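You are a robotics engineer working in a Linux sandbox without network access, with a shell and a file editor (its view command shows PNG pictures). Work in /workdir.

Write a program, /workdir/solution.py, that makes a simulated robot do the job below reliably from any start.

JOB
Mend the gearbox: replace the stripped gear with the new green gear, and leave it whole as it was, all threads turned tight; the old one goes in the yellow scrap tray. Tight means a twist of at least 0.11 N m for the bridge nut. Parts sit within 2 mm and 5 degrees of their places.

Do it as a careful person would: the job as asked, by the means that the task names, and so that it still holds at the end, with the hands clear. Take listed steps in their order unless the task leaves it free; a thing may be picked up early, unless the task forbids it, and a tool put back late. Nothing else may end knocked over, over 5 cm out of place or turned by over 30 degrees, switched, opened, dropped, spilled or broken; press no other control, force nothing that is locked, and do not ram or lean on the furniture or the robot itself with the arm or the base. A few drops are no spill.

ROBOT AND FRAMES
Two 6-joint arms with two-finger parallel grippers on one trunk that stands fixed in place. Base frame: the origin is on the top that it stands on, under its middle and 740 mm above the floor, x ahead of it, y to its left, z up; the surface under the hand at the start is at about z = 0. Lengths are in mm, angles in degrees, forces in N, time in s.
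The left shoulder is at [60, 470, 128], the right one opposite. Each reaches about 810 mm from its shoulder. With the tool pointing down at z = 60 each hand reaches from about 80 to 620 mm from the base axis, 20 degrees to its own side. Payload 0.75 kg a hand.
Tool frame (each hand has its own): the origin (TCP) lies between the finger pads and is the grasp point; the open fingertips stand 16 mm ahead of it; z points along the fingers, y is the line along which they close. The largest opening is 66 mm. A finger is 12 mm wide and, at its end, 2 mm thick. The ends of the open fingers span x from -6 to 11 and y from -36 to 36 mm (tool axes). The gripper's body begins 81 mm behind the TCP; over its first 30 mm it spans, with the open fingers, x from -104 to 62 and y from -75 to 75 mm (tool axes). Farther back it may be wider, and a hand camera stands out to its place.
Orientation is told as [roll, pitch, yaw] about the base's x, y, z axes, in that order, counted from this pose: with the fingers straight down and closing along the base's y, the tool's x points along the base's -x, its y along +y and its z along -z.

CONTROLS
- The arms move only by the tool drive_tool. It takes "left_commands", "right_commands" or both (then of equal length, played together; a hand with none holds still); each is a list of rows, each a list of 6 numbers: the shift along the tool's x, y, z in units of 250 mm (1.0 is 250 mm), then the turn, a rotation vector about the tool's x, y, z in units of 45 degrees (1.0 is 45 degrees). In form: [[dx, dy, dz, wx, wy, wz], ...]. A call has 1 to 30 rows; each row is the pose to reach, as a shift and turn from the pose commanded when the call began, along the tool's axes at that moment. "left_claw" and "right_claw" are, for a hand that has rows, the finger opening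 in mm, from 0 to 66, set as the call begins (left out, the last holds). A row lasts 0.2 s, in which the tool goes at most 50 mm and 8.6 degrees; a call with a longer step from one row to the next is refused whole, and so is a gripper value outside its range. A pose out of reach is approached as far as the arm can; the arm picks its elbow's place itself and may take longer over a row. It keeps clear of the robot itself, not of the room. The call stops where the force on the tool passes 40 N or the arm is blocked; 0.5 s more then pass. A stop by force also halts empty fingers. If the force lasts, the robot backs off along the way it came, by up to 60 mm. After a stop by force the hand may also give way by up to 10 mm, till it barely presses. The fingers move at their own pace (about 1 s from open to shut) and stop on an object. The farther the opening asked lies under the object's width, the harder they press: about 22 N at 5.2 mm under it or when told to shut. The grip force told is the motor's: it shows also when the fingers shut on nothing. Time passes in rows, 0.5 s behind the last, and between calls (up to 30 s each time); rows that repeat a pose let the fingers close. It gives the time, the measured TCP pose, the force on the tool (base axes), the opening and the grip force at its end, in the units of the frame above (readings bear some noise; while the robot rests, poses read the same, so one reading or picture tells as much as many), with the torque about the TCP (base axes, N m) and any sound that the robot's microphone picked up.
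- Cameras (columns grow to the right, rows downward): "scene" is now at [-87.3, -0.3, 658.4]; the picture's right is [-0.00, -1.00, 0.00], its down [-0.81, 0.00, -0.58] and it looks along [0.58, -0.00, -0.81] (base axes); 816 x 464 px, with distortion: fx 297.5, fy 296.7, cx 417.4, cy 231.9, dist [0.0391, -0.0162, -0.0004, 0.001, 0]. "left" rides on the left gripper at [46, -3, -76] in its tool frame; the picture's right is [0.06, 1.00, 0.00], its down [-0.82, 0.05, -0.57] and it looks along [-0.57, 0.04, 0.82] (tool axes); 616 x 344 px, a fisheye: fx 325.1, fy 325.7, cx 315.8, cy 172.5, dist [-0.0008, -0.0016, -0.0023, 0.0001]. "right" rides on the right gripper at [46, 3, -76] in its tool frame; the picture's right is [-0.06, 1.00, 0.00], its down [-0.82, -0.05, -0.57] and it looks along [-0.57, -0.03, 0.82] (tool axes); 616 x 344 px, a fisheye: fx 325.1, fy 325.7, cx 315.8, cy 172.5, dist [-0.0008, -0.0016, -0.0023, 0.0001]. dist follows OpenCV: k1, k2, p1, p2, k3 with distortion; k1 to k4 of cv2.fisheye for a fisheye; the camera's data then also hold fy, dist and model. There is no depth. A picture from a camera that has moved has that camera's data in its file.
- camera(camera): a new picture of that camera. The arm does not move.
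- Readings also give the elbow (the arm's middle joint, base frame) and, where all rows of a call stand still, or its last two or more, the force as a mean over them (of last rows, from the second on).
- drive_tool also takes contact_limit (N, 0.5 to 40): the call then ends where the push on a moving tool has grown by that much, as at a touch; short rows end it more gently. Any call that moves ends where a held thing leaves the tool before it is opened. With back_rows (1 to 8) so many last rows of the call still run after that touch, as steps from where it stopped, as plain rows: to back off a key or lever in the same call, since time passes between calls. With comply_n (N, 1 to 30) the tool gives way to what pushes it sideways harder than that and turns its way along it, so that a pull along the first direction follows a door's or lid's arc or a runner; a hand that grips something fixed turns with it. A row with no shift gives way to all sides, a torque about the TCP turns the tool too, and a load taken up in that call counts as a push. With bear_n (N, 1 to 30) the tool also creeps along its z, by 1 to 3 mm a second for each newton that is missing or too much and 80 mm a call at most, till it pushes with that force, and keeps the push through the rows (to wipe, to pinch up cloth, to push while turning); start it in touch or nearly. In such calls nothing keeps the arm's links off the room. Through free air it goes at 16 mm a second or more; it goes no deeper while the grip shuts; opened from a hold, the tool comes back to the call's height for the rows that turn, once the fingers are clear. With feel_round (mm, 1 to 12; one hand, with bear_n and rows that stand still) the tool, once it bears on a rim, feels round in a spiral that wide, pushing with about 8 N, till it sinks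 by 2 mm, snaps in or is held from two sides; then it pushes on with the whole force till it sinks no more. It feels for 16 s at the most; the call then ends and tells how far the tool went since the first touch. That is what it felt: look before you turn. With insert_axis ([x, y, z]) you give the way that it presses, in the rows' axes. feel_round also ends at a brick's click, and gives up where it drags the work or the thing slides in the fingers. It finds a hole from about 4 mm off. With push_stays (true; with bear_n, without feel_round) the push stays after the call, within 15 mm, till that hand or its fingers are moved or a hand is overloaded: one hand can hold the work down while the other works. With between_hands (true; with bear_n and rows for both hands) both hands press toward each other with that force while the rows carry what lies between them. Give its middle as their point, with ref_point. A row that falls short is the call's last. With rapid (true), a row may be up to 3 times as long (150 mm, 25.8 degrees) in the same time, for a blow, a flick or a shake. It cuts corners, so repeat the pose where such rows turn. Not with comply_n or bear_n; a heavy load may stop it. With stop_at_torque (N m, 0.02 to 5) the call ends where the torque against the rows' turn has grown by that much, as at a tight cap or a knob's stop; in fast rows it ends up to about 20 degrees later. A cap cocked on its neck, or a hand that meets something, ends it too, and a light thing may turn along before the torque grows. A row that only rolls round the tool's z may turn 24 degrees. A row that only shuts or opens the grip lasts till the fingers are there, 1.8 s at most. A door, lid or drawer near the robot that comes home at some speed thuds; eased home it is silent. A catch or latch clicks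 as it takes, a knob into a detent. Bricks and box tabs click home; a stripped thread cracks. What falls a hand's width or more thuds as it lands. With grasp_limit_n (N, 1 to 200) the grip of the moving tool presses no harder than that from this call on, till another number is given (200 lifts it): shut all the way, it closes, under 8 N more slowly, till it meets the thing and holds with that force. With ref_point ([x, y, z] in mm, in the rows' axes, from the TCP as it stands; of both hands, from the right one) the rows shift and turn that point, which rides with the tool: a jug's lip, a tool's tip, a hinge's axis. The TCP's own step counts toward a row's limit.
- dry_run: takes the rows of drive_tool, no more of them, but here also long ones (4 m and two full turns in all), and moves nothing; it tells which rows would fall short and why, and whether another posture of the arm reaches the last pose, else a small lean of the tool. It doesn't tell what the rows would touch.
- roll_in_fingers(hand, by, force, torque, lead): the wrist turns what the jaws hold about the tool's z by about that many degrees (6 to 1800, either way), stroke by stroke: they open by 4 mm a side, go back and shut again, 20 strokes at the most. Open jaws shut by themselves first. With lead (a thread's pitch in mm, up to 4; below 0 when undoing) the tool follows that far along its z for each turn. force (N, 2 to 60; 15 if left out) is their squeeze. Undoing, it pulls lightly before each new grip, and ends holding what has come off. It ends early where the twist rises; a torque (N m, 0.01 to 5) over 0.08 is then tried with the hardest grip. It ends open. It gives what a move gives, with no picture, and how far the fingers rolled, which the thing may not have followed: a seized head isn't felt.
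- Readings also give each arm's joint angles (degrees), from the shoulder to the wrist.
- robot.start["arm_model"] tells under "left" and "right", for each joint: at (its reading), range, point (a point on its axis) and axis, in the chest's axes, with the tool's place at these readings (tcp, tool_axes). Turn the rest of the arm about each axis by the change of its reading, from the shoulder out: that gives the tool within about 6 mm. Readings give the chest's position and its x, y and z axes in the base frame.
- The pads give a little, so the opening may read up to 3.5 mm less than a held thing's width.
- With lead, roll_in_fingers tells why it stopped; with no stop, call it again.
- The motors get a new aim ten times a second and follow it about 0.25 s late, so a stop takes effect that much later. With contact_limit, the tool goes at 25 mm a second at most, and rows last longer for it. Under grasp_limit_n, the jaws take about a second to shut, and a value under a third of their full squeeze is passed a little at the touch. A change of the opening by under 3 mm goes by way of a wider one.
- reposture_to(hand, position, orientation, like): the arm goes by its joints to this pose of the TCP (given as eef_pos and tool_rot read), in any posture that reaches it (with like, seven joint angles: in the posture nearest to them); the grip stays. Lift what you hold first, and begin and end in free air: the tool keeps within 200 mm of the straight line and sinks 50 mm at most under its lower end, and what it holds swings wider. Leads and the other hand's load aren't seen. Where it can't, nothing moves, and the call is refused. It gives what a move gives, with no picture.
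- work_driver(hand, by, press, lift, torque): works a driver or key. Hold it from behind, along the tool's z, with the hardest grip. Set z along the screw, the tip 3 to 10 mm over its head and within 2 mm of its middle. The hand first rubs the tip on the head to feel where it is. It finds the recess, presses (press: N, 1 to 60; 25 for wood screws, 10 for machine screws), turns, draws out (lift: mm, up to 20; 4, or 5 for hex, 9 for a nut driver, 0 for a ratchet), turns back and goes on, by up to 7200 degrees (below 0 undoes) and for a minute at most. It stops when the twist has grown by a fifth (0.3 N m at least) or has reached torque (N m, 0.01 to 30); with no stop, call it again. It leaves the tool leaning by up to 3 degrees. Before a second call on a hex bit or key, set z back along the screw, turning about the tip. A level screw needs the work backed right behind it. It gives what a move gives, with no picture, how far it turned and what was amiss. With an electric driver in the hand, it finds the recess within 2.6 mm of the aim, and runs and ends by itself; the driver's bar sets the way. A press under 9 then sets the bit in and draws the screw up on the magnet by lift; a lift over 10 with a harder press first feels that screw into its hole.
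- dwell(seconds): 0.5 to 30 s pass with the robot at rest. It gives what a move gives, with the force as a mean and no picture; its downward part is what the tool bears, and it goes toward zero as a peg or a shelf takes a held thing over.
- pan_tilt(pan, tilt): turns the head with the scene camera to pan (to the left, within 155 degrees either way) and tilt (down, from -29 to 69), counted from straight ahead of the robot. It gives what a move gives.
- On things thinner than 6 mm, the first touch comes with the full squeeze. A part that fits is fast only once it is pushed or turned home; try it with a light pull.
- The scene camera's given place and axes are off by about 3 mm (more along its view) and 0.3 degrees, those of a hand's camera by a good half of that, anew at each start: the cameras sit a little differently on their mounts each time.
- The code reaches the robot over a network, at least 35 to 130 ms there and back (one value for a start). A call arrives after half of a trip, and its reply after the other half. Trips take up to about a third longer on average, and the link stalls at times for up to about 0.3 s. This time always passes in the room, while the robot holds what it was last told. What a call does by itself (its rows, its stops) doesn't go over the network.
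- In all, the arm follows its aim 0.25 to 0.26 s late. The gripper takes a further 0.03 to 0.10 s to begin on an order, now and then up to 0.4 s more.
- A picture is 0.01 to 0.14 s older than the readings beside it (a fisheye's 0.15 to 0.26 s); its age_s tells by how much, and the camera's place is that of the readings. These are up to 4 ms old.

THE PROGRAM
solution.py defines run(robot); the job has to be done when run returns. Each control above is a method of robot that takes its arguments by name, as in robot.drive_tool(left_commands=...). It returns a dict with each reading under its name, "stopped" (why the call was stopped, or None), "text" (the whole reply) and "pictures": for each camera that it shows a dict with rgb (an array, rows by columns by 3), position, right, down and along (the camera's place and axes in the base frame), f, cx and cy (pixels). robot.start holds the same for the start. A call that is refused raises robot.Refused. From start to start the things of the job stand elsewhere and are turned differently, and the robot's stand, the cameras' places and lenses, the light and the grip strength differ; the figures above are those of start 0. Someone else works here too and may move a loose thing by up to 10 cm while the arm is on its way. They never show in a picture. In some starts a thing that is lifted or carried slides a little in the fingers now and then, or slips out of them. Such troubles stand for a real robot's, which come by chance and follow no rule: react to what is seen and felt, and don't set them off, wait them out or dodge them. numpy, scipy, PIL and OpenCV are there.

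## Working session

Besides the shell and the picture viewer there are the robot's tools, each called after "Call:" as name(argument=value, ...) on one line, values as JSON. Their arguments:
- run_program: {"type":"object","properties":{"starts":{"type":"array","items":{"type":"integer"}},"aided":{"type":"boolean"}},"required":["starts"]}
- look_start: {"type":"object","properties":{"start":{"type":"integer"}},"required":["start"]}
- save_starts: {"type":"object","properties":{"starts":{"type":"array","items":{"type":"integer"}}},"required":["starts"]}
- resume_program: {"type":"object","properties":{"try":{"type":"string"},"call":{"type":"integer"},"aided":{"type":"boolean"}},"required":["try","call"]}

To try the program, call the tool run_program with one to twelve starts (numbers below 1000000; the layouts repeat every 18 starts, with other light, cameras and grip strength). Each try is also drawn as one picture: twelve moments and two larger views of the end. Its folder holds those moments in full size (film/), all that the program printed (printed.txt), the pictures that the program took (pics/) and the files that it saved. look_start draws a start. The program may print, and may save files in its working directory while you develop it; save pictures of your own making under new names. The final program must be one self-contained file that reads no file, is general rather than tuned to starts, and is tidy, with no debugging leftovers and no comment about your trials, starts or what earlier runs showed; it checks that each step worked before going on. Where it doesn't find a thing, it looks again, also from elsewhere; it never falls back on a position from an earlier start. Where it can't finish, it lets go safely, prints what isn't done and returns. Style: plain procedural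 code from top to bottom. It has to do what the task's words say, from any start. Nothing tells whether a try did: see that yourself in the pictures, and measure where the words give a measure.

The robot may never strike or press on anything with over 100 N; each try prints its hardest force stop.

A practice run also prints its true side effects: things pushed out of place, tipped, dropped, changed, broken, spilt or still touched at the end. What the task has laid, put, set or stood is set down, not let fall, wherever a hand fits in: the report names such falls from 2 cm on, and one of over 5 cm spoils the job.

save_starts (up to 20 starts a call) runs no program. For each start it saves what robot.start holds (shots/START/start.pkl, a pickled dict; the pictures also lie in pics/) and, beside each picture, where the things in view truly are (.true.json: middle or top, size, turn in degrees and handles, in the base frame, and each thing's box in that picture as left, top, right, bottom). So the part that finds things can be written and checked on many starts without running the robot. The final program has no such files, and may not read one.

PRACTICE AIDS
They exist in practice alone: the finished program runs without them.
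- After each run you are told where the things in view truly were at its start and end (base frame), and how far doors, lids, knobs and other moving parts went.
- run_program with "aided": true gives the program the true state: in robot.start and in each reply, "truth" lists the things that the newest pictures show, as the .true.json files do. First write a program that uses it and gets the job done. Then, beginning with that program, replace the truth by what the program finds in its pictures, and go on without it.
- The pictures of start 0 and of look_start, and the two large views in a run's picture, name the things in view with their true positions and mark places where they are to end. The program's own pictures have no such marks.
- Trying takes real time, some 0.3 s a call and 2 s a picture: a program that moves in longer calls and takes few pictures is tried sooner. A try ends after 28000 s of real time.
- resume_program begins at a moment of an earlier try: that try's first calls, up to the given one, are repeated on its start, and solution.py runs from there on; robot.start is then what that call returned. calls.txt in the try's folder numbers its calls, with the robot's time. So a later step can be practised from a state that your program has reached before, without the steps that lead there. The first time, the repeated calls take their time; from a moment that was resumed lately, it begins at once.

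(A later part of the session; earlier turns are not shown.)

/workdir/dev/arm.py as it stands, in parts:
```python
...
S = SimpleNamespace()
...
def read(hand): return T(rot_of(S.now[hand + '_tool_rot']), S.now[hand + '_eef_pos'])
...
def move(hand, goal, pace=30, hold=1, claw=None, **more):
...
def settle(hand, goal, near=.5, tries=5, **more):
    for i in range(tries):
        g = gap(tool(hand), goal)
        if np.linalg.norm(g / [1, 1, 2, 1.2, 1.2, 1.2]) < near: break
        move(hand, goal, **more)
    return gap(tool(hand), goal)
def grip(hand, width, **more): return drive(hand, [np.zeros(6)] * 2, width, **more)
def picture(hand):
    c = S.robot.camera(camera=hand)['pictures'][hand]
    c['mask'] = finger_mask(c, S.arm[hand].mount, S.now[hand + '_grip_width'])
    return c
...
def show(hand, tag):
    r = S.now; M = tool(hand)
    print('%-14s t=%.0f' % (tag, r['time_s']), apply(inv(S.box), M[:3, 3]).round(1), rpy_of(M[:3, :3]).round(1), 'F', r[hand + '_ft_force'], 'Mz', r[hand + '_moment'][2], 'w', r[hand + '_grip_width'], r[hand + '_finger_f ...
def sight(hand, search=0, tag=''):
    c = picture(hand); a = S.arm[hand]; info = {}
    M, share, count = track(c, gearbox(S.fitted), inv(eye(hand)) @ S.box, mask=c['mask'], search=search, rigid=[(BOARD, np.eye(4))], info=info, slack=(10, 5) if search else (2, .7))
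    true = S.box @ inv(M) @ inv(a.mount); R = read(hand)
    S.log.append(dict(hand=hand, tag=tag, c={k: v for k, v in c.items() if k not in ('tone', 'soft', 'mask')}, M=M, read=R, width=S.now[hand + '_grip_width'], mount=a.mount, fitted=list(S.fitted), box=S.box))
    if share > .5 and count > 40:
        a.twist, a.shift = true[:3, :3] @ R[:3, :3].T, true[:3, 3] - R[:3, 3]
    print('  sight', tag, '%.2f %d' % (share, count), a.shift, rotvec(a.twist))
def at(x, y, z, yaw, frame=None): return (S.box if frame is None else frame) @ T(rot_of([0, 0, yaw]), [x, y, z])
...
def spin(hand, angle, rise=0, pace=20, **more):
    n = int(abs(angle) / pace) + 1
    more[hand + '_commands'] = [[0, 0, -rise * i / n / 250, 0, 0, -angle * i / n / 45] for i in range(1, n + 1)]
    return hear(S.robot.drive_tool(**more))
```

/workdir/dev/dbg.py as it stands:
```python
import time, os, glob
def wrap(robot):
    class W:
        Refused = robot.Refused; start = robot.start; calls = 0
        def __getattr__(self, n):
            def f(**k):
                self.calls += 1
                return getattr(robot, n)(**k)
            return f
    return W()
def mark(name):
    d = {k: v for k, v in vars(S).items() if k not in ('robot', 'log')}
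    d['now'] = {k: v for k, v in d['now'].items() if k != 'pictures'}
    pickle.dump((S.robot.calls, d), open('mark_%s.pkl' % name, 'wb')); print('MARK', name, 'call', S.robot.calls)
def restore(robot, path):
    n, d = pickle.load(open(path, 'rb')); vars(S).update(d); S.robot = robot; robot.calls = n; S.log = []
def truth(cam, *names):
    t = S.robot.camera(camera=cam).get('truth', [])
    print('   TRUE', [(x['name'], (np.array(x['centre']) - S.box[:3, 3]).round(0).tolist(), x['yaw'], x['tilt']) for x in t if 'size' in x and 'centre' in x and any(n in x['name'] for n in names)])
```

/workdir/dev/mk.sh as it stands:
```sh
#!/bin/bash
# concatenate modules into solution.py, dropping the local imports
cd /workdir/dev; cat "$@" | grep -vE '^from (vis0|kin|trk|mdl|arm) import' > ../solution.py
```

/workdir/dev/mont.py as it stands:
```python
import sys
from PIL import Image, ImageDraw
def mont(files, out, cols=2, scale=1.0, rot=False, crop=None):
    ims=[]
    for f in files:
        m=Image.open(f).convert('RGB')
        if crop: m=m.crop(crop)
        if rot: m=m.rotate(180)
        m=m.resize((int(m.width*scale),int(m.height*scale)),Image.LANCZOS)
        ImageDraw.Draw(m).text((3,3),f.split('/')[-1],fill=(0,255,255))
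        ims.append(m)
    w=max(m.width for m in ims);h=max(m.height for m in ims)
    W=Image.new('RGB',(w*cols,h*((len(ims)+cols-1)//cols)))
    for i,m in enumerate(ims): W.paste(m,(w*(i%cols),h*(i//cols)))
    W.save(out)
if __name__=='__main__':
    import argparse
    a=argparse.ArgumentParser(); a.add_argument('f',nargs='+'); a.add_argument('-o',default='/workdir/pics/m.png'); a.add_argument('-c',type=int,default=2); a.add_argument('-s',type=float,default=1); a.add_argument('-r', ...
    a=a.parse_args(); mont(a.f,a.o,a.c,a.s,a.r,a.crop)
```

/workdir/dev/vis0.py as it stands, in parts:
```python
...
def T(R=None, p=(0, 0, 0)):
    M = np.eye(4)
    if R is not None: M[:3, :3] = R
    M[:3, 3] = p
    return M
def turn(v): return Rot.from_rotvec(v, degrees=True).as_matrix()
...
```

Call:
resume_program(try="009_start1", call=129, aided=true)

```text
start 1: the program ran to its end; ended at 301 s after 91 calls; force stops 0; side effects: gb nut0 is still touched; picture: runs/010_start1/film.png
truly, at the start (base frame, mm): blue gear middle [350.0, -13.0, 62.0], turned -90.0 degrees; green gear middle [336.0, -252.0, 30.0], turned -56.0 degrees; white gear middle [350.0, -81.0, 77.0], turned -90.0 degrees; bearing bridge middle [350.0, -40.0, 88.0], turned -90.0 degrees; bridge nut middle [350.0, 50.0, 91.0], turned -90.0 degrees; bridge nut middle [350.0, -130.0, 91.0], turned -90.0 degrees; output pulley middle [350.0, -81.0, 99.0], turned -90.0 degrees; stripped gear middle [350.0, -47.0, 66.0], turned -90.0 degrees; yellow scrap tray top [435.0, 175.0, 22.0], turned -90.0 degrees; motor pinion middle [350.0, 22.0, 59.0], turned to 0.0 degrees (shut 0.0, open 360.0); gearbox frame middle [350.0, -40.0, 56.0], turned -90.0 degrees; yellow scrap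 tray middle [435.0, 175.0, 29.0], turned -90.0 degrees; cream project board middle [365.0, -40.0, 16.0], turned -90.0 degrees; gearbox leaflet middle [635.0, -40.0, 133.0], turned -90.0 degrees
truly, at the end (base frame, mm): blue gear middle [350.0, -12.0, 79.0], turned -90.0 degrees; green gear middle [336.0, -252.0, 30.0], turned -56.0 degrees; white gear middle [349.0, -82.0, 85.0], turned -91.0 degrees; bearing bridge middle [349.0, -42.0, 102.0], turned -90.0 degrees; bridge nut middle [350.0, 46.0, 120.0], turned -18.0 degrees; bridge nut middle [265.0, -119.0, 24.0], turned 170.0 degrees; output pulley middle [348.0, -85.0, 107.0], turned -91.0 degrees; stripped gear middle [350.0, -46.0, 79.0], turned -91.0 degrees; yellow scrap tray top [435.0, 175.0, 22.0], turned -90.0 degrees; motor pinion middle [350.0, 23.0, 80.0], turned to 0.0 degrees (shut 0.0, open 360.0); gearbox frame middle [350.0, -38.0, 70.0], turned -91.0 degrees; cream project board middle [365.0, -40.0, 16.0], turned -90.0 degrees; yellow scrap tray middle [435.0, 175.0, 29.0], turned -90.0 degrees; gearbox leaflet middle [635.0, -40.0, 133.0], turned -90.0 degrees
truly, parts that move: motor pinion turns from 0 (shut) to 360 (open) degrees: 0 at the start, 0 to 0 on the way, 0 at the end
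.6 33.3 
lift           t=179 [ -0.9 -88.3 115.3] [-0.1 -0.2 90. ] F [0.7, 1.1, -1.6] Mz -0.02 w 18.6 32.7 
lift           t=180 [ -0.7 -90.6 135.7] [-0.1 -0.1 90.1] F [-2.2, -0.8, -2.3] Mz -0.03 w 18.6 33.4 
  sight nut held 0.86 207 [-2.09  0.3   1.54] [2.43 2.07 2.56]
   TRUE [('bridge nut', [-1.0, 90.0, 91.0], -90.0, 0), ('bridge nut', [-1.0, -90.0, 124.0], 172.0, 1), ('gearbox frame', [0.0, 0.0, 56.0], -90.0, 0)]
down           t=185 [-84.4 -78.9  35.2] [ 0.  -0.3 89.7] F [-0.8, -0.4, -0.7] Mz 0.01 w 18.6 33.0 stopped in row 2 (right hand): the force on the tool changed by as much as was asked; the commanded pose now lies on the row's line, as far along as the tool got
   TRUE [('bridge nut', [-1.0, 90.0, 91.0], -90.0, 0), ('bridge nut', [-85.0, -79.0, 24.0], 170.0, 0)]
  sight  0.78 314 [0.74 1.95 1.87] [-0.37  0.65  2.01]
  sight  0.63 153 [0.68 2.22 1.7 ] [-0.12  0.51  2.17]
  sight  0.50 95 [0.54 2.33 1.61] [-0.14  0.39  2.28]
at nut         t=205 [  0.6  90.3 105.2] [  0.2   0.1 -89.8] F [-1.7, 1.1, -0.2] Mz -0.04 w 28.0 0.1 
[ 55.7  33.3  64.9  -0.7  81.7 -36.3]
[  55.3   33.3   64.8   -0.7   81.3 -149. ]
turn           t=217 [  0.8  91.4 104.1] [-0.2  0.2 96.8] F [0.6, -0.8, -0.2] Mz -0.06 w 17.5 32.9 
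turn           t=231 [  0.2  92.7 103.9] [-0.1  0.  97. ] F [1.5, -1.8, -0.4] Mz -0.03 w 18.7 32.6 
turn           t=245 [  0.2  90.6 105.4] [ 0.1  0.1 97.1] F [0.4, -1.0, -0.2] Mz -0.04 w 17.8 33.0 
turn           t=257 [  0.   91.2 105.3] [-0.1  0.3 97.5] F [2.0, -2.9, -0.3] Mz -0.04 w 17.6 32.5 
turn           t=270 [  0.4  90.9 107.5] [-0.2 -0.1 97.2] F [-0.5, 1.2, 0.7] Mz -0.06 w 18.8 32.9 
turn           t=281 [  0.8  89.3 109.6] [-0.1  0.1 97. ] F [1.4, -0.9, -2.0] Mz -0.07 w 17.6 33.1 
turn           t=295 [ -0.3  92.5 108.6] [-0.1 -0.2 97.5] F [-1.2, 3.7, -1.1] Mz -0.04 w 18.8 33.6 
   TRUE [('bridge nut', [-1.0, 90.0, 96.0], -177.0, 0), ('bridge nut', [-85.0, -79.0, 24.0], 170.0, 0)]
MARK b call 215
lift           t=299 [ -0.3  90.5 109.6] [  -0.     0.2 -101.8] F [-3.6, 6.3, -0.2] Mz 0.06 w 18.8 32.5 
lift           t=300 [ -0.9  88.6 117.8] [  -0.3   -0.1 -101.5] F [-0.1, -0.8, -3.1] Mz -0.07 w 18.8 32.8 
lift           t=301 [  0.3  87.5 133.4] [  -0.2   -0.2 -101.4] F [-0.4, -1.2, -4.9] Mz -0.03 w 18.7 32.9 
  sight nut held 0.20 35 [0.54 2.33 1.61] [-0.14  0.39  2.28]
   TRUE [('bridge nut', [0.0, 86.0, 120.0], -18.0, 8), ('bridge nut', [-85.0, -79.0, 24.0], 170.0, 0), ('gearbox frame', [0.0, 2.0, 70.0], -91.0, 8)]
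MARK c call 220
```

```bash
cd /workdir; sed -i 's/def restore(robot, path):/def restore(robot, path, call=None):/; s/robot.calls = n; S.log = \[\]/robot.calls = call or n; S.log = []; S.now.update(robot.start)/' dev/dbg.py; cat > dev/e5.py <<'EOF'
def run(robot):
    robot=wrap(robot); restore(robot,'/workdir/runs/010_start1/mark_b.pkl',213); t0=time.time(); h='left'
    try:
        yaw=97
        for z in (113,118,135): move(h,at(0,90,z,yaw)); show(h,'lift')
        spin(h,-187)
        S.fitted.remove('left nut'); sight(h,tag='nut held'); truth(h,'nut','frame')
        move(h,at(-85,110,135,-90)); move(h,at(-85,110,46,-90)); r=move(h,at(-85,110,28,-90),contact_limit=4); show(h,'down')
        grip(h,32); move(h,at(-85,110,60,-90)); picture(h); move(h,at(-85,110,160,-90),claw=66);
        move(h,at(0,80,170,-90)); sight(h,tag='studs');  move(h,at(-60,260,220,0))
        h='right'
        move(h,at(0,-70,150,90)); sight(h,tag='studs')
        move(h,at(0,-8,130,90),claw=42); settle(h,at(0,-8,130,90)); sight(h)
        settle(h,at(0,-8,99,90),pace=10); sight(h); settle(h,at(0,-8,99,90)); mark('bridge')
        grip(h,0); show(h,'grip'); 
        for z in (102,106,110,114,120,130,150):
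            move(h,at(0,-8,z,90),pace=5); show(h,'lift'); truth('scene','bearing','white','frame','pulley','strip')
        mark('c')
    finally:
        pickle.dump(S.log,open('log.pkl','wb'))
EOF
dev/mk.sh vis0.py kin.py trk.py mdl.py arm.py dbg.py e5.py
```

```text
(no output)
```

Call:
resume_program(try="010_start1", call=213, aided=true)

```text
start 1: the program ran to its end; ended at 343 s after 51 calls; force stops 2, the hardest at 57 N; side effects: gb frame was pushed out of place; picture: runs/011_start1/film.png
truly, at the start (base frame, mm): blue gear middle [350.0, -13.0, 62.0], turned -90.0 degrees; green gear middle [336.0, -252.0, 30.0], turned -56.0 degrees; white gear middle [350.0, -81.0, 77.0], turned -90.0 degrees; bearing bridge middle [350.0, -40.0, 88.0], turned -90.0 degrees; bridge nut middle [350.0, 50.0, 91.0], turned -90.0 degrees; bridge nut middle [350.0, -130.0, 91.0], turned -90.0 degrees; output pulley middle [350.0, -81.0, 99.0], turned -90.0 degrees; stripped gear middle [350.0, -47.0, 66.0], turned -90.0 degrees; yellow scrap tray top [435.0, 175.0, 22.0], turned -90.0 degrees; motor pinion middle [350.0, 22.0, 59.0], turned to 0.0 degrees (shut 0.0, open 360.0); gearbox frame middle [350.0, -40.0, 56.0], turned -90.0 degrees; yellow scrap tray middle [435.0, 175.0, 29.0], turned -90.0 degrees; cream project board middle [365.0, -40.0, 16.0], turned -90.0 degrees; gearbox leaflet middle [635.0, -40.0, 133.0], turned -90.0 degrees
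truly, at the end (base frame, mm): blue gear middle [225.0, 90.0, 57.0], turned 129.0 degrees; green gear middle [336.0, -252.0, 30.0], turned -56.0 degrees; white gear middle [173.0, 137.0, 65.0], turned 138.0 degrees; bearing bridge middle [203.0, 110.0, 80.0], turned 138.0 degrees; bridge nut middle [269.0, 51.0, 97.0], turned 1.0 degrees; bridge nut middle [166.0, -96.0, 6.0], turned -47.0 degrees; output pulley middle [172.0, 139.0, 87.0], turned 138.0 degrees; stripped gear middle [199.0, 113.0, 58.0], turned 141.0 degrees; yellow scrap tray top [435.0, 175.0, 22.0], turned -90.0 degrees; cream project board middle [365.0, -40.0, 16.0], turned -90.0 degrees; motor pinion middle [251.0, 67.0, 58.0], turned to 19.0 degrees (shut 0.0, open 360.0); gearbox frame middle [206.0, 108.0, 49.0], turned 138.0 degrees; yellow scrap tray middle [435.0, 175.0, 29.0], turned -90.0 degrees; gearbox leaflet middle [635.0, -40.0, 133.0], turned -90.0 degrees
truly, parts that move: motor pinion turns from 0 (shut) to 360 (open) degrees: 0 at the start, 0 to 19 on the way, 19 at the end
9] Mz 0.0 w 0.0 24.9 
   TRUE [('white gear', [-177.0, 177.0, 65.0], 138.0, 6), ('bearing bridge', [-147.0, 150.0, 80.0], 138.0, 6), ('output pulley', [-178.0, 179.0, 87.0], 138.0, 6), ('stripped gear', [-151.0, 153.0, 58.0], 141.0, 6), ('gearbox frame', [-144.0, 148.0, 49.0], 138.0, 6)]
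lift           t=336 [ -0.9  -9.3 104.9] [ 0.1  0.3 89.9] F [-0.6, 0.1, -2.2] Mz 0.01 w 0.0 24.7 
   TRUE [('white gear', [-177.0, 177.0, 65.0], 138.0, 6), ('bearing bridge', [-147.0, 150.0, 80.0], 138.0, 6), ('output pulley', [-178.0, 179.0, 87.0], 138.0, 6), ('stripped gear', [-151.0, 153.0, 58.0], 141.0, 6), ('gearbox frame', [-144.0, 148.0, 49.0], 138.0, 6)]
lift           t=338 [ -0.5  -7.3 111.4] [ 0.1 -0.2 90.3] F [-0.4, -0.1, -3.3] Mz -0.06 w 0.0 24.4 
   TRUE [('white gear', [-177.0, 177.0, 65.0], 138.0, 6), ('bearing bridge', [-147.0, 150.0, 80.0], 138.0, 6), ('output pulley', [-178.0, 179.0, 87.0], 138.0, 6), ('stripped gear', [-151.0, 153.0, 58.0], 141.0, 6), ('gearbox frame', [-144.0, 148.0, 49.0], 138.0, 6)]
lift           t=339 [  0.5  -7.2 114.9] [-0.2 -0.2 90.1] F [0.0, -0.1, -2.4] Mz 0.1 w 0.0 25.2 
   TRUE [('white gear', [-177.0, 177.0, 65.0], 138.0, 6), ('bearing bridge', [-147.0, 150.0, 80.0], 138.0, 6), ('output pulley', [-178.0, 179.0, 87.0], 138.0, 6), ('stripped gear', [-151.0, 153.0, 58.0], 141.0, 6), ('gearbox frame', [-144.0, 148.0, 49.0], 138.0, 6)]
lift           t=340 [ -0.1  -8.2 122.6] [-0.2 -0.2 90. ] F [-0.4, 2.1, -1.2] Mz 0.05 w 0.0 25.3 
   TRUE [('white gear', [-177.0, 177.0, 65.0], 138.0, 6), ('bearing bridge', [-147.0, 150.0, 80.0], 138.0, 6), ('output pulley', [-178.0, 179.0, 87.0], 138.0, 6), ('stripped gear', [-151.0, 153.0, 58.0], 141.0, 6), ('gearbox frame', [-144.0, 148.0, 49.0], 138.0, 6)]
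lift           t=341 [ -0.5  -8.4 129.1] [-0.1 -0.1 90. ] F [-2.7, -4.2, -1.7] Mz -0.02 w 0.0 24.5 
   TRUE [('white gear', [-177.0, 177.0, 65.0], 138.0, 6), ('bearing bridge', [-147.0, 150.0, 80.0], 138.0, 6), ('output pulley', [-178.0, 179.0, 87.0], 138.0, 6), ('stripped gear', [-151.0, 153.0, 58.0], 141.0, 6), ('gearbox frame', [-144.0, 148.0, 49.0], 138.0, 6)]
lift           t=343 [ -0.1  -7.1 153.6] [ 0.1 -0.3 89.9] F [-5.5, -7.0, -2.3] Mz -0.07 w 0.0 24.8 
   TRUE [('white gear', [-177.0, 177.0, 65.0], 138.0, 6), ('bearing bridge', [-147.0, 150.0, 80.0], 138.0, 6), ('output pulley', [-178.0, 179.0, 87.0], 138.0, 6), ('stripped gear', [-151.0, 153.0, 58.0], 141.0, 6), ('gearbox frame', [-144.0, 148.0, 49.0], 138.0, 6)]
MARK c call 264
```

```bash
cd /workdir; head -16 runs/011_start1/printed.txt | cut -c1-170
```

```text
lift           t=296 [  0.6  91.  110.4] [ 0.1 -0.5 97.7] F [-3.7, 9.3, -1.3] Mz 0.03 w 18.8 32.9 
lift           t=297 [  0.5  89.8 113.8] [ 0.2 -0.4 97.3] F [0.1, -0.1, -3.7] Mz 0.11 w 18.8 32.6 
lift           t=298 [ -3.4  87.4 133.9] [ 0.1  0.2 96.7] F [0.4, -1.3, -5.1] Mz 0.05 w 18.7 33.3 
  sight nut held 0.01 2 [0.54 2.33 1.61] [-0.14  0.39  2.28]
   TRUE [('bridge nut', [-4.0, 83.0, 125.0], -20.0, 17), ('bridge nut', [-184.0, -56.0, 6.0], -47.0, 180), ('gearbox frame', [-81.0, 113.0, 72.0], 153.0, 17)]
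down           t=305 [-86.3 101.1 103.6] [  1.9  -3.7 -90.9] F [-0.1, 0.8, 0.6] Mz 0.04 w 17.4 32.5 stopped in row 1 (left hand): the force on the tool changed by as much
  sight studs 0.20 56 [0.54 2.33 1.61] [-0.14  0.39  2.28]
  sight studs 0.14 35 [-2.09  0.3   1.54] [2.43 2.07 2.56]
  sight  0.18 35 [-2.09  0.3   1.54] [2.43 2.07 2.56]
  sight  0.00 0 [-2.09  0.3   1.54] [2.43 2.07 2.56]
MARK bridge call 249
grip           t=334 [ 0.  -8.1 97.2] [ 0.1  0.2 90. ] F [0.4, 0.0, 0.6] Mz -0.01 w 0.0 24.4 
lift           t=335 [ -0.7  -9.  100. ] [ 0.1  0.2 90. ] F [0.1, -0.1, -1.9] Mz 0.0 w 0.0 24.9 
   TRUE [('white gear', [-177.0, 177.0, 65.0], 138.0, 6), ('bearing bridge', [-147.0, 150.0, 80.0], 138.0, 6), ('output pulley', [-178.0, 179.0, 87.0], 138.0, 6), ('strip
lift           t=336 [ -0.9  -9.3 104.9] [ 0.1  0.3 89.9] F [-0.6, 0.1, -2.2] Mz 0.01 w 0.0 24.7 
   TRUE [('white gear', [-177.0, 177.0, 65.0], 138.0, 6), ('bearing bridge', [-147.0, 150.0, 80.0], 138.0, 6), ('output pulley', [-178.0, 179.0, 87.0], 138.0, 6), ('strip
```

```bash
cd /workdir; python3 - <<'EOF'
s=open('dev/e5.py').read()
s=s.replace("        yaw=97\n","""        yaw=97; z=108
        for i in range(2):
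            grip(h,28); spin(h,-300,pace=23); settle(h,at(0,90,z,157),near=1); grip(h,0); spin(h,300,rise=.6,pace=23); z+=.5; show(h,'turn')
""")
s=s.replace("        spin(h,-187)\n","""        t=[x for x in robot.camera(camera='scene')['truth'] if x['name']=='gearbox frame'][0]
        if t['tilt']>1: return print('frame lifted')
        spin(h,-187)
""")
s=s.replace("truth('scene','bearing','white','frame','pulley','strip')","truth('scene','bearing','white','frame')").replace("(102,106,110,114,120,130,150)","(104,110,118,130,150)")
open('dev/e5.py','w').write(s)
EOF
dev/mk.sh vis0.py kin.py trk.py mdl.py arm.py dbg.py e5.py
```

```text
(no output)
```

Call:
resume_program(try="010_start1", call=213, aided=true)

```text
start 1: the program ran to its end; ended at 362 s after 58 calls; force stops 0; side effects: gb bridge is still touched; picture: runs/012_start1/film.png
truly, at the start (base frame, mm): blue gear middle [350.0, -13.0, 62.0], turned -90.0 degrees; green gear middle [336.0, -252.0, 30.0], turned -56.0 degrees; white gear middle [350.0, -81.0, 77.0], turned -90.0 degrees; bearing bridge middle [350.0, -40.0, 88.0], turned -90.0 degrees; bridge nut middle [350.0, 50.0, 91.0], turned -90.0 degrees; bridge nut middle [350.0, -130.0, 91.0], turned -90.0 degrees; output pulley middle [350.0, -81.0, 99.0], turned -90.0 degrees; stripped gear middle [350.0, -47.0, 66.0], turned -90.0 degrees; yellow scrap tray top [435.0, 175.0, 22.0], turned -90.0 degrees; motor pinion middle [350.0, 22.0, 59.0], turned to 0.0 degrees (shut 0.0, open 360.0); gearbox frame middle [350.0, -40.0, 56.0], turned -90.0 degrees; yellow scrap tray middle [435.0, 175.0, 29.0], turned -90.0 degrees; cream project board middle [365.0, -40.0, 16.0], turned -90.0 degrees; gearbox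 leaflet middle [635.0, -40.0, 133.0], turned -90.0 degrees
truly, at the end (base frame, mm): blue gear middle [350.0, -13.0, 62.0], turned -90.0 degrees; green gear middle [336.0, -252.0, 30.0], turned -56.0 degrees; white gear middle [351.0, -81.0, 123.0], turned -90.0 degrees; bearing bridge middle [351.0, -39.0, 142.0], turned -90.0 degrees; bridge nut middle [266.0, 67.0, 24.0], turned -129.0 degrees; bridge nut middle [265.0, -119.0, 24.0], turned 170.0 degrees; output pulley middle [351.0, -81.0, 145.0], turned -90.0 degrees; stripped gear middle [350.0, -47.0, 66.0], turned -90.0 degrees; yellow scrap tray top [435.0, 175.0, 22.0], turned -90.0 degrees; gearbox frame middle [350.0, -40.0, 56.0], turned -90.0 degrees; motor pinion middle [350.0, 22.0, 59.0], turned to 0.0 degrees (shut 0.0, open 360.0); cream project board middle [365.0, -40.0, 16.0], turned -90.0 degrees; yellow scrap tray middle [435.0, 175.0, 29.0], turned -90.0 degrees; gearbox leaflet middle [635.0, -40.0, 133.0], turned -90.0 degrees
truly, parts that move: motor pinion turns from 0 (shut) to 360 (open) degrees: 0 at the start, 0 to 0 on the way, 0 at the end

turn           t=319 [  1.4  90.2 110.5] [ 0.   0.2 96.4] F [-0.6, 0.9, 1.0] Mz -0.03 w 18.7 33.3 
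lift           t=320 [  0.1  90.  111.9] [-0.2 -0.2 97.7] F [-0.4, 1.7, -1.7] Mz -0.06 w 18.7 33.1 
lift           t=321 [ -0.4  90.4 117.5] [-0.2 -0.1 97.7] F [-0.2, -0.9, -1.9] Mz 0.06 w 18.7 32.9 
lift           t=322 [ -0.9  89.1 136.8] [-0.1  0.4 96.8] F [-0.4, -0.7, -2.6] Mz 0.05 w 18.7 32.9 
  sight nut held 0.69 113 [-0.53  2.58  1.72] [-0.31  0.55  3.  ]
   TRUE [('bridge nut', [0.0, 86.0, 127.0], -129.0, 1), ('bridge nut', [-85.0, -79.0, 24.0], 170.0, 0), ('gearbox frame', [0.0, 0.0, 56.0], -90.0, 0)]
down           t=329 [-85.3 110.   38. ] [  0.3  -0.1 -90. ] F [0.7, -2.4, 1.5] Mz -0.01 w 18.7 33.1 stopped in row 1 (left hand): the force on the tool changed by as much as was asked; the commanded pose now lies on the row's line, as far along as the tool got
  sight studs 0.79 248 [0.21 2.48 1.93] [-0.34  0.67  2.18]
  sight studs 0.88 200 [-2.07  0.64  1.67] [2.3  2.46 2.79]
  sight  0.92 98 [-1.8   0.38  0.85] [2.43 2.58 2.91]
  sight  0.88 149 [-1.8   0.18  1.7 ] [2.19 2.77 2.75]
MARK bridge call 260
grip           t=355 [-0.2 -8.8 98.9] [ 0.1  0.3 90.1] F [-1.2, -0.4, 2.9] Mz -0.03 w 25.3 32.6 
lift           t=357 [  0.2  -7.8 106.7] [-0.3 -0.2 89.8] F [1.4, 1.8, -2.5] Mz -0.01 w 25.3 33.7 
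   TRUE [('white gear', [0.0, -42.0, 77.0], -90.0, 0), ('bearing bridge', [0.0, 0.0, 96.0], -90.0, 1), ('gearbox frame', [0.0, 0.0, 56.0], -90.0, 0)]
lift           t=358 [ -0.5  -8.  110.2] [ 0.  -0.1 90.1] F [-4.7, -5.4, -1.6] Mz -0.07 w 25.3 33.0 
   TRUE [('white gear', [0.0, -42.0, 81.0], -90.0, 0), ('bearing bridge', [0.0, 0.0, 99.0], -90.0, 0), ('gearbox frame', [0.0, 0.0, 56.0], -90.0, 0)]
lift           t=359 [ -0.5  -7.8 118.6] [ 0.2  0.1 90. ] F [-3.3, -3.8, -2.7] Mz -0.06 w 25.3 32.7 
   TRUE [('white gear', [0.0, -42.0, 89.0], -90.0, 0), ('bearing bridge', [0.0, 0.0, 108.0], -90.0, 0), ('gearbox frame', [0.0, 0.0, 56.0], -90.0, 0)]
lift           t=360 [  1.1  -7.1 129.2] [-0.1  0.1 89.9] F [-0.4, -1.7, -3.8] Mz -0.04 w 25.3 33.5 
   TRUE [('white gear', [1.0, -41.0, 100.0], -90.0, 0), ('bearing bridge', [1.0, 1.0, 118.0], -90.0, 0), ('gearbox frame', [0.0, 0.0, 56.0], -90.0, 0)]
lift           t=362 [  0.9  -7.3 152.8] [-0.4 -0.5 90.2] F [-0.4, -0.9, -3.5] Mz -0.03 w 25.3 33.1 
   TRUE [('white gear', [1.0, -41.0, 123.0], -90.0, 1), ('bearing bridge', [1.0, 1.0, 142.0], -90.0, 1), ('gearbox frame', [0.0, 0.0, 56.0], -90.0, 0)]
MARK c call 271
```

```bash
cd /workdir; cat > dev/e5.py <<'EOF'
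def run(robot):
    robot=wrap(robot); restore(robot,'/workdir/runs/012_start1/mark_c.pkl',269); t0=time.time(); h='right'
    try:
        S.fitted=['blue','old']; sight(h,tag='bridge held')
        move(h,at(0,-8,160,90)); move(h,at(-85,8,160,90)); sight(h,tag='bridge held')
        move(h,at(-85,20,85,90)); move(h,at(-85,20,85,90)); picture(h); truth('scene','bearing','white','pulley')
        G=at(-85,20,75,90); G=T(turn([-10,0,0])@G[:3,:3],G[:3,3]); move(h,G); truth('scene','bearing','white','pulley')
        G[2,3]=45; move(h,G,contact_limit=4); show(h,'down'); picture(h); truth('scene','bearing','white','pulley')
        grip(h,42); truth('scene','bearing','white','pulley'); G[2,3]=90; move(h,G); picture(h); move(h,at(-85,0,150,90),claw=66); picture(h)
        for p in ((0,-30,170,90),(0,-7,125,90),(0,-90,115,90),(0,-7,125,0),(0,-60,115,0),(-20,0,170,0),(0,60,115,0)):
            move(h,at(*p)); sight(h,tag='open')
        truth('scene','bearing','white','pulley')
        mark('c')
    finally:
        pickle.dump(S.log,open('log.pkl','wb'))
EOF
dev/mk.sh vis0.py kin.py trk.py mdl.py arm.py dbg.py e5.py; tail -3 runs/012_start1/calls.txt
```

```text
269 360.5 s camera
270 362.3 s drive_tool
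271 362.4 s camera
```

Call:
resume_program(try="012_start1", call=270, aided=true)

```text
start 1: the program ran to its end; ended at 387 s after 34 calls; force stops 0; side effects: none; picture: runs/013_start1/film.png
truly, at the start (base frame, mm): blue gear middle [350.0, -13.0, 62.0], turned -90.0 degrees; green gear middle [336.0, -252.0, 30.0], turned -56.0 degrees; white gear middle [350.0, -81.0, 77.0], turned -90.0 degrees; bearing bridge middle [350.0, -40.0, 88.0], turned -90.0 degrees; bridge nut middle [350.0, 50.0, 91.0], turned -90.0 degrees; bridge nut middle [350.0, -130.0, 91.0], turned -90.0 degrees; output pulley middle [350.0, -81.0, 99.0], turned -90.0 degrees; stripped gear middle [350.0, -47.0, 66.0], turned -90.0 degrees; yellow scrap tray top [435.0, 175.0, 22.0], turned -90.0 degrees; motor pinion middle [350.0, 22.0, 59.0], turned to 0.0 degrees (shut 0.0, open 360.0); gearbox frame middle [350.0, -40.0, 56.0], turned -90.0 degrees; yellow scrap tray middle [435.0, 175.0, 29.0], turned -90.0 degrees; cream project board middle [365.0, -40.0, 16.0], turned -90.0 degrees; gearbox leaflet middle [635.0, -40.0, 133.0], turned -90.0 degrees
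truly, at the end (base frame, mm): blue gear middle [350.0, -13.0, 62.0], turned -90.0 degrees; green gear middle [336.0, -252.0, 30.0], turned -56.0 degrees; white gear middle [262.0, -59.0, 41.0], turned -90.0 degrees; bearing bridge middle [262.0, -16.0, 47.0], turned -91.0 degrees; bridge nut middle [265.0, 65.0, 24.0], turned -129.0 degrees; bridge nut middle [265.0, -119.0, 24.0], turned 170.0 degrees; output pulley middle [261.0, -58.0, 63.0], turned -90.0 degrees; stripped gear middle [350.0, -47.0, 66.0], turned -90.0 degrees; yellow scrap tray top [435.0, 175.0, 22.0], turned -90.0 degrees; motor pinion middle [350.0, 22.0, 59.0], turned to 0.0 degrees (shut 0.0, open 360.0); gearbox frame middle [350.0, -40.0, 56.0], turned -90.0 degrees; cream project board middle [365.0, -40.0, 16.0], turned -90.0 degrees; yellow scrap tray middle [435.0, 175.0, 29.0], turned -90.0 degrees; gearbox leaflet middle [635.0, -40.0, 133.0], turned -90.0 degrees
truly, parts that move: motor pinion turns from 0 (shut) to 360 (open) degrees: 0 at the start, 0 to 0 on the way, 0 at the end
  sight bridge held 0.36 26 [-1.8   0.18  1.7 ] [2.19 2.77 2.75]
  sight bridge held 1.00 21 [-1.8   0.18  1.7 ] [2.19 2.77 2.75]
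   TRUE [('white gear', [-87.0, -15.0, 53.0], -90.0, 1), ('bearing bridge', [-86.0, 27.0, 71.0], -90.0, 1), ('output pulley', [-87.0, -15.0, 74.0], -90.0, 1)]
   TRUE [('white gear', [-88.0, -18.0, 49.0], -90.0, 10), ('bearing bridge', [-87.0, 27.0, 59.0], -90.0, 10), ('output pulley', [-88.0, -14.0, 70.0], -90.0, 10)]
down           t=370 [-86.   22.6  63. ] [-0.2  9.9 90.1] F [-1.3, -4.4, -0.8] Mz -0.03 w 25.3 32.9 stopped in row 1 (right hand): the force on the tool changed by as much as was asked; the commanded pose now lies on the row's line, as far along as the tool got
   TRUE [('white gear', [-87.0, -15.0, 42.0], -90.0, 7), ('bearing bridge', [-87.0, 28.0, 51.0], -90.0, 9), ('output pulley', [-87.0, -13.0, 63.0], -90.0, 7)]
   TRUE [('white gear', [-88.0, -19.0, 41.0], -90.0, 4), ('bearing bridge', [-88.0, 24.0, 47.0], -91.0, 7), ('output pulley', [-89.0, -18.0, 63.0], -90.0, 4)]
  sight open 1.00 152 [-1.63 -0.03  2.57] [2.11 2.71 3.15]
  sight open 1.00 58 [-2.21 -0.58  2.44] [2.04 2.63 2.94]
  sight open 0.82 61 [-1.22 -0.17  2.88] [2.17 2.58 2.39]
  sight open 0.86 75 [-1.23  0.22  1.93] [2.01 2.44 2.55]
  sight open 0.92 101 [-1.92  0.51  2.33] [1.92 2.2  2.48]
  sight open 0.91 87 [-1.77  0.86  2.48] [1.73 2.16 2.91]
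  sight open 0.93 82 [-0.73 -0.1   1.84] [1.75 2.1  3.31]
   TRUE [('white gear', [-88.0, -19.0, 41.0], -90.0, 4), ('bearing bridge', [-88.0, 24.0, 47.0], -91.0, 7), ('output pulley', [-89.0, -18.0, 63.0], -90.0, 4)]
MARK c call 303
```

```bash
cd /workdir; F=($(ls runs/013_start1/pics/*_right.png)); echo ${#F[@]}; python3 dev/mont.py ${F[@]:0:6} -r -s 1.3 -o pics/m1.png; python3 dev/mont.py ${F[@]: -7:6} -r -s 1.4 -o pics/m2.png
```

```text
13
```

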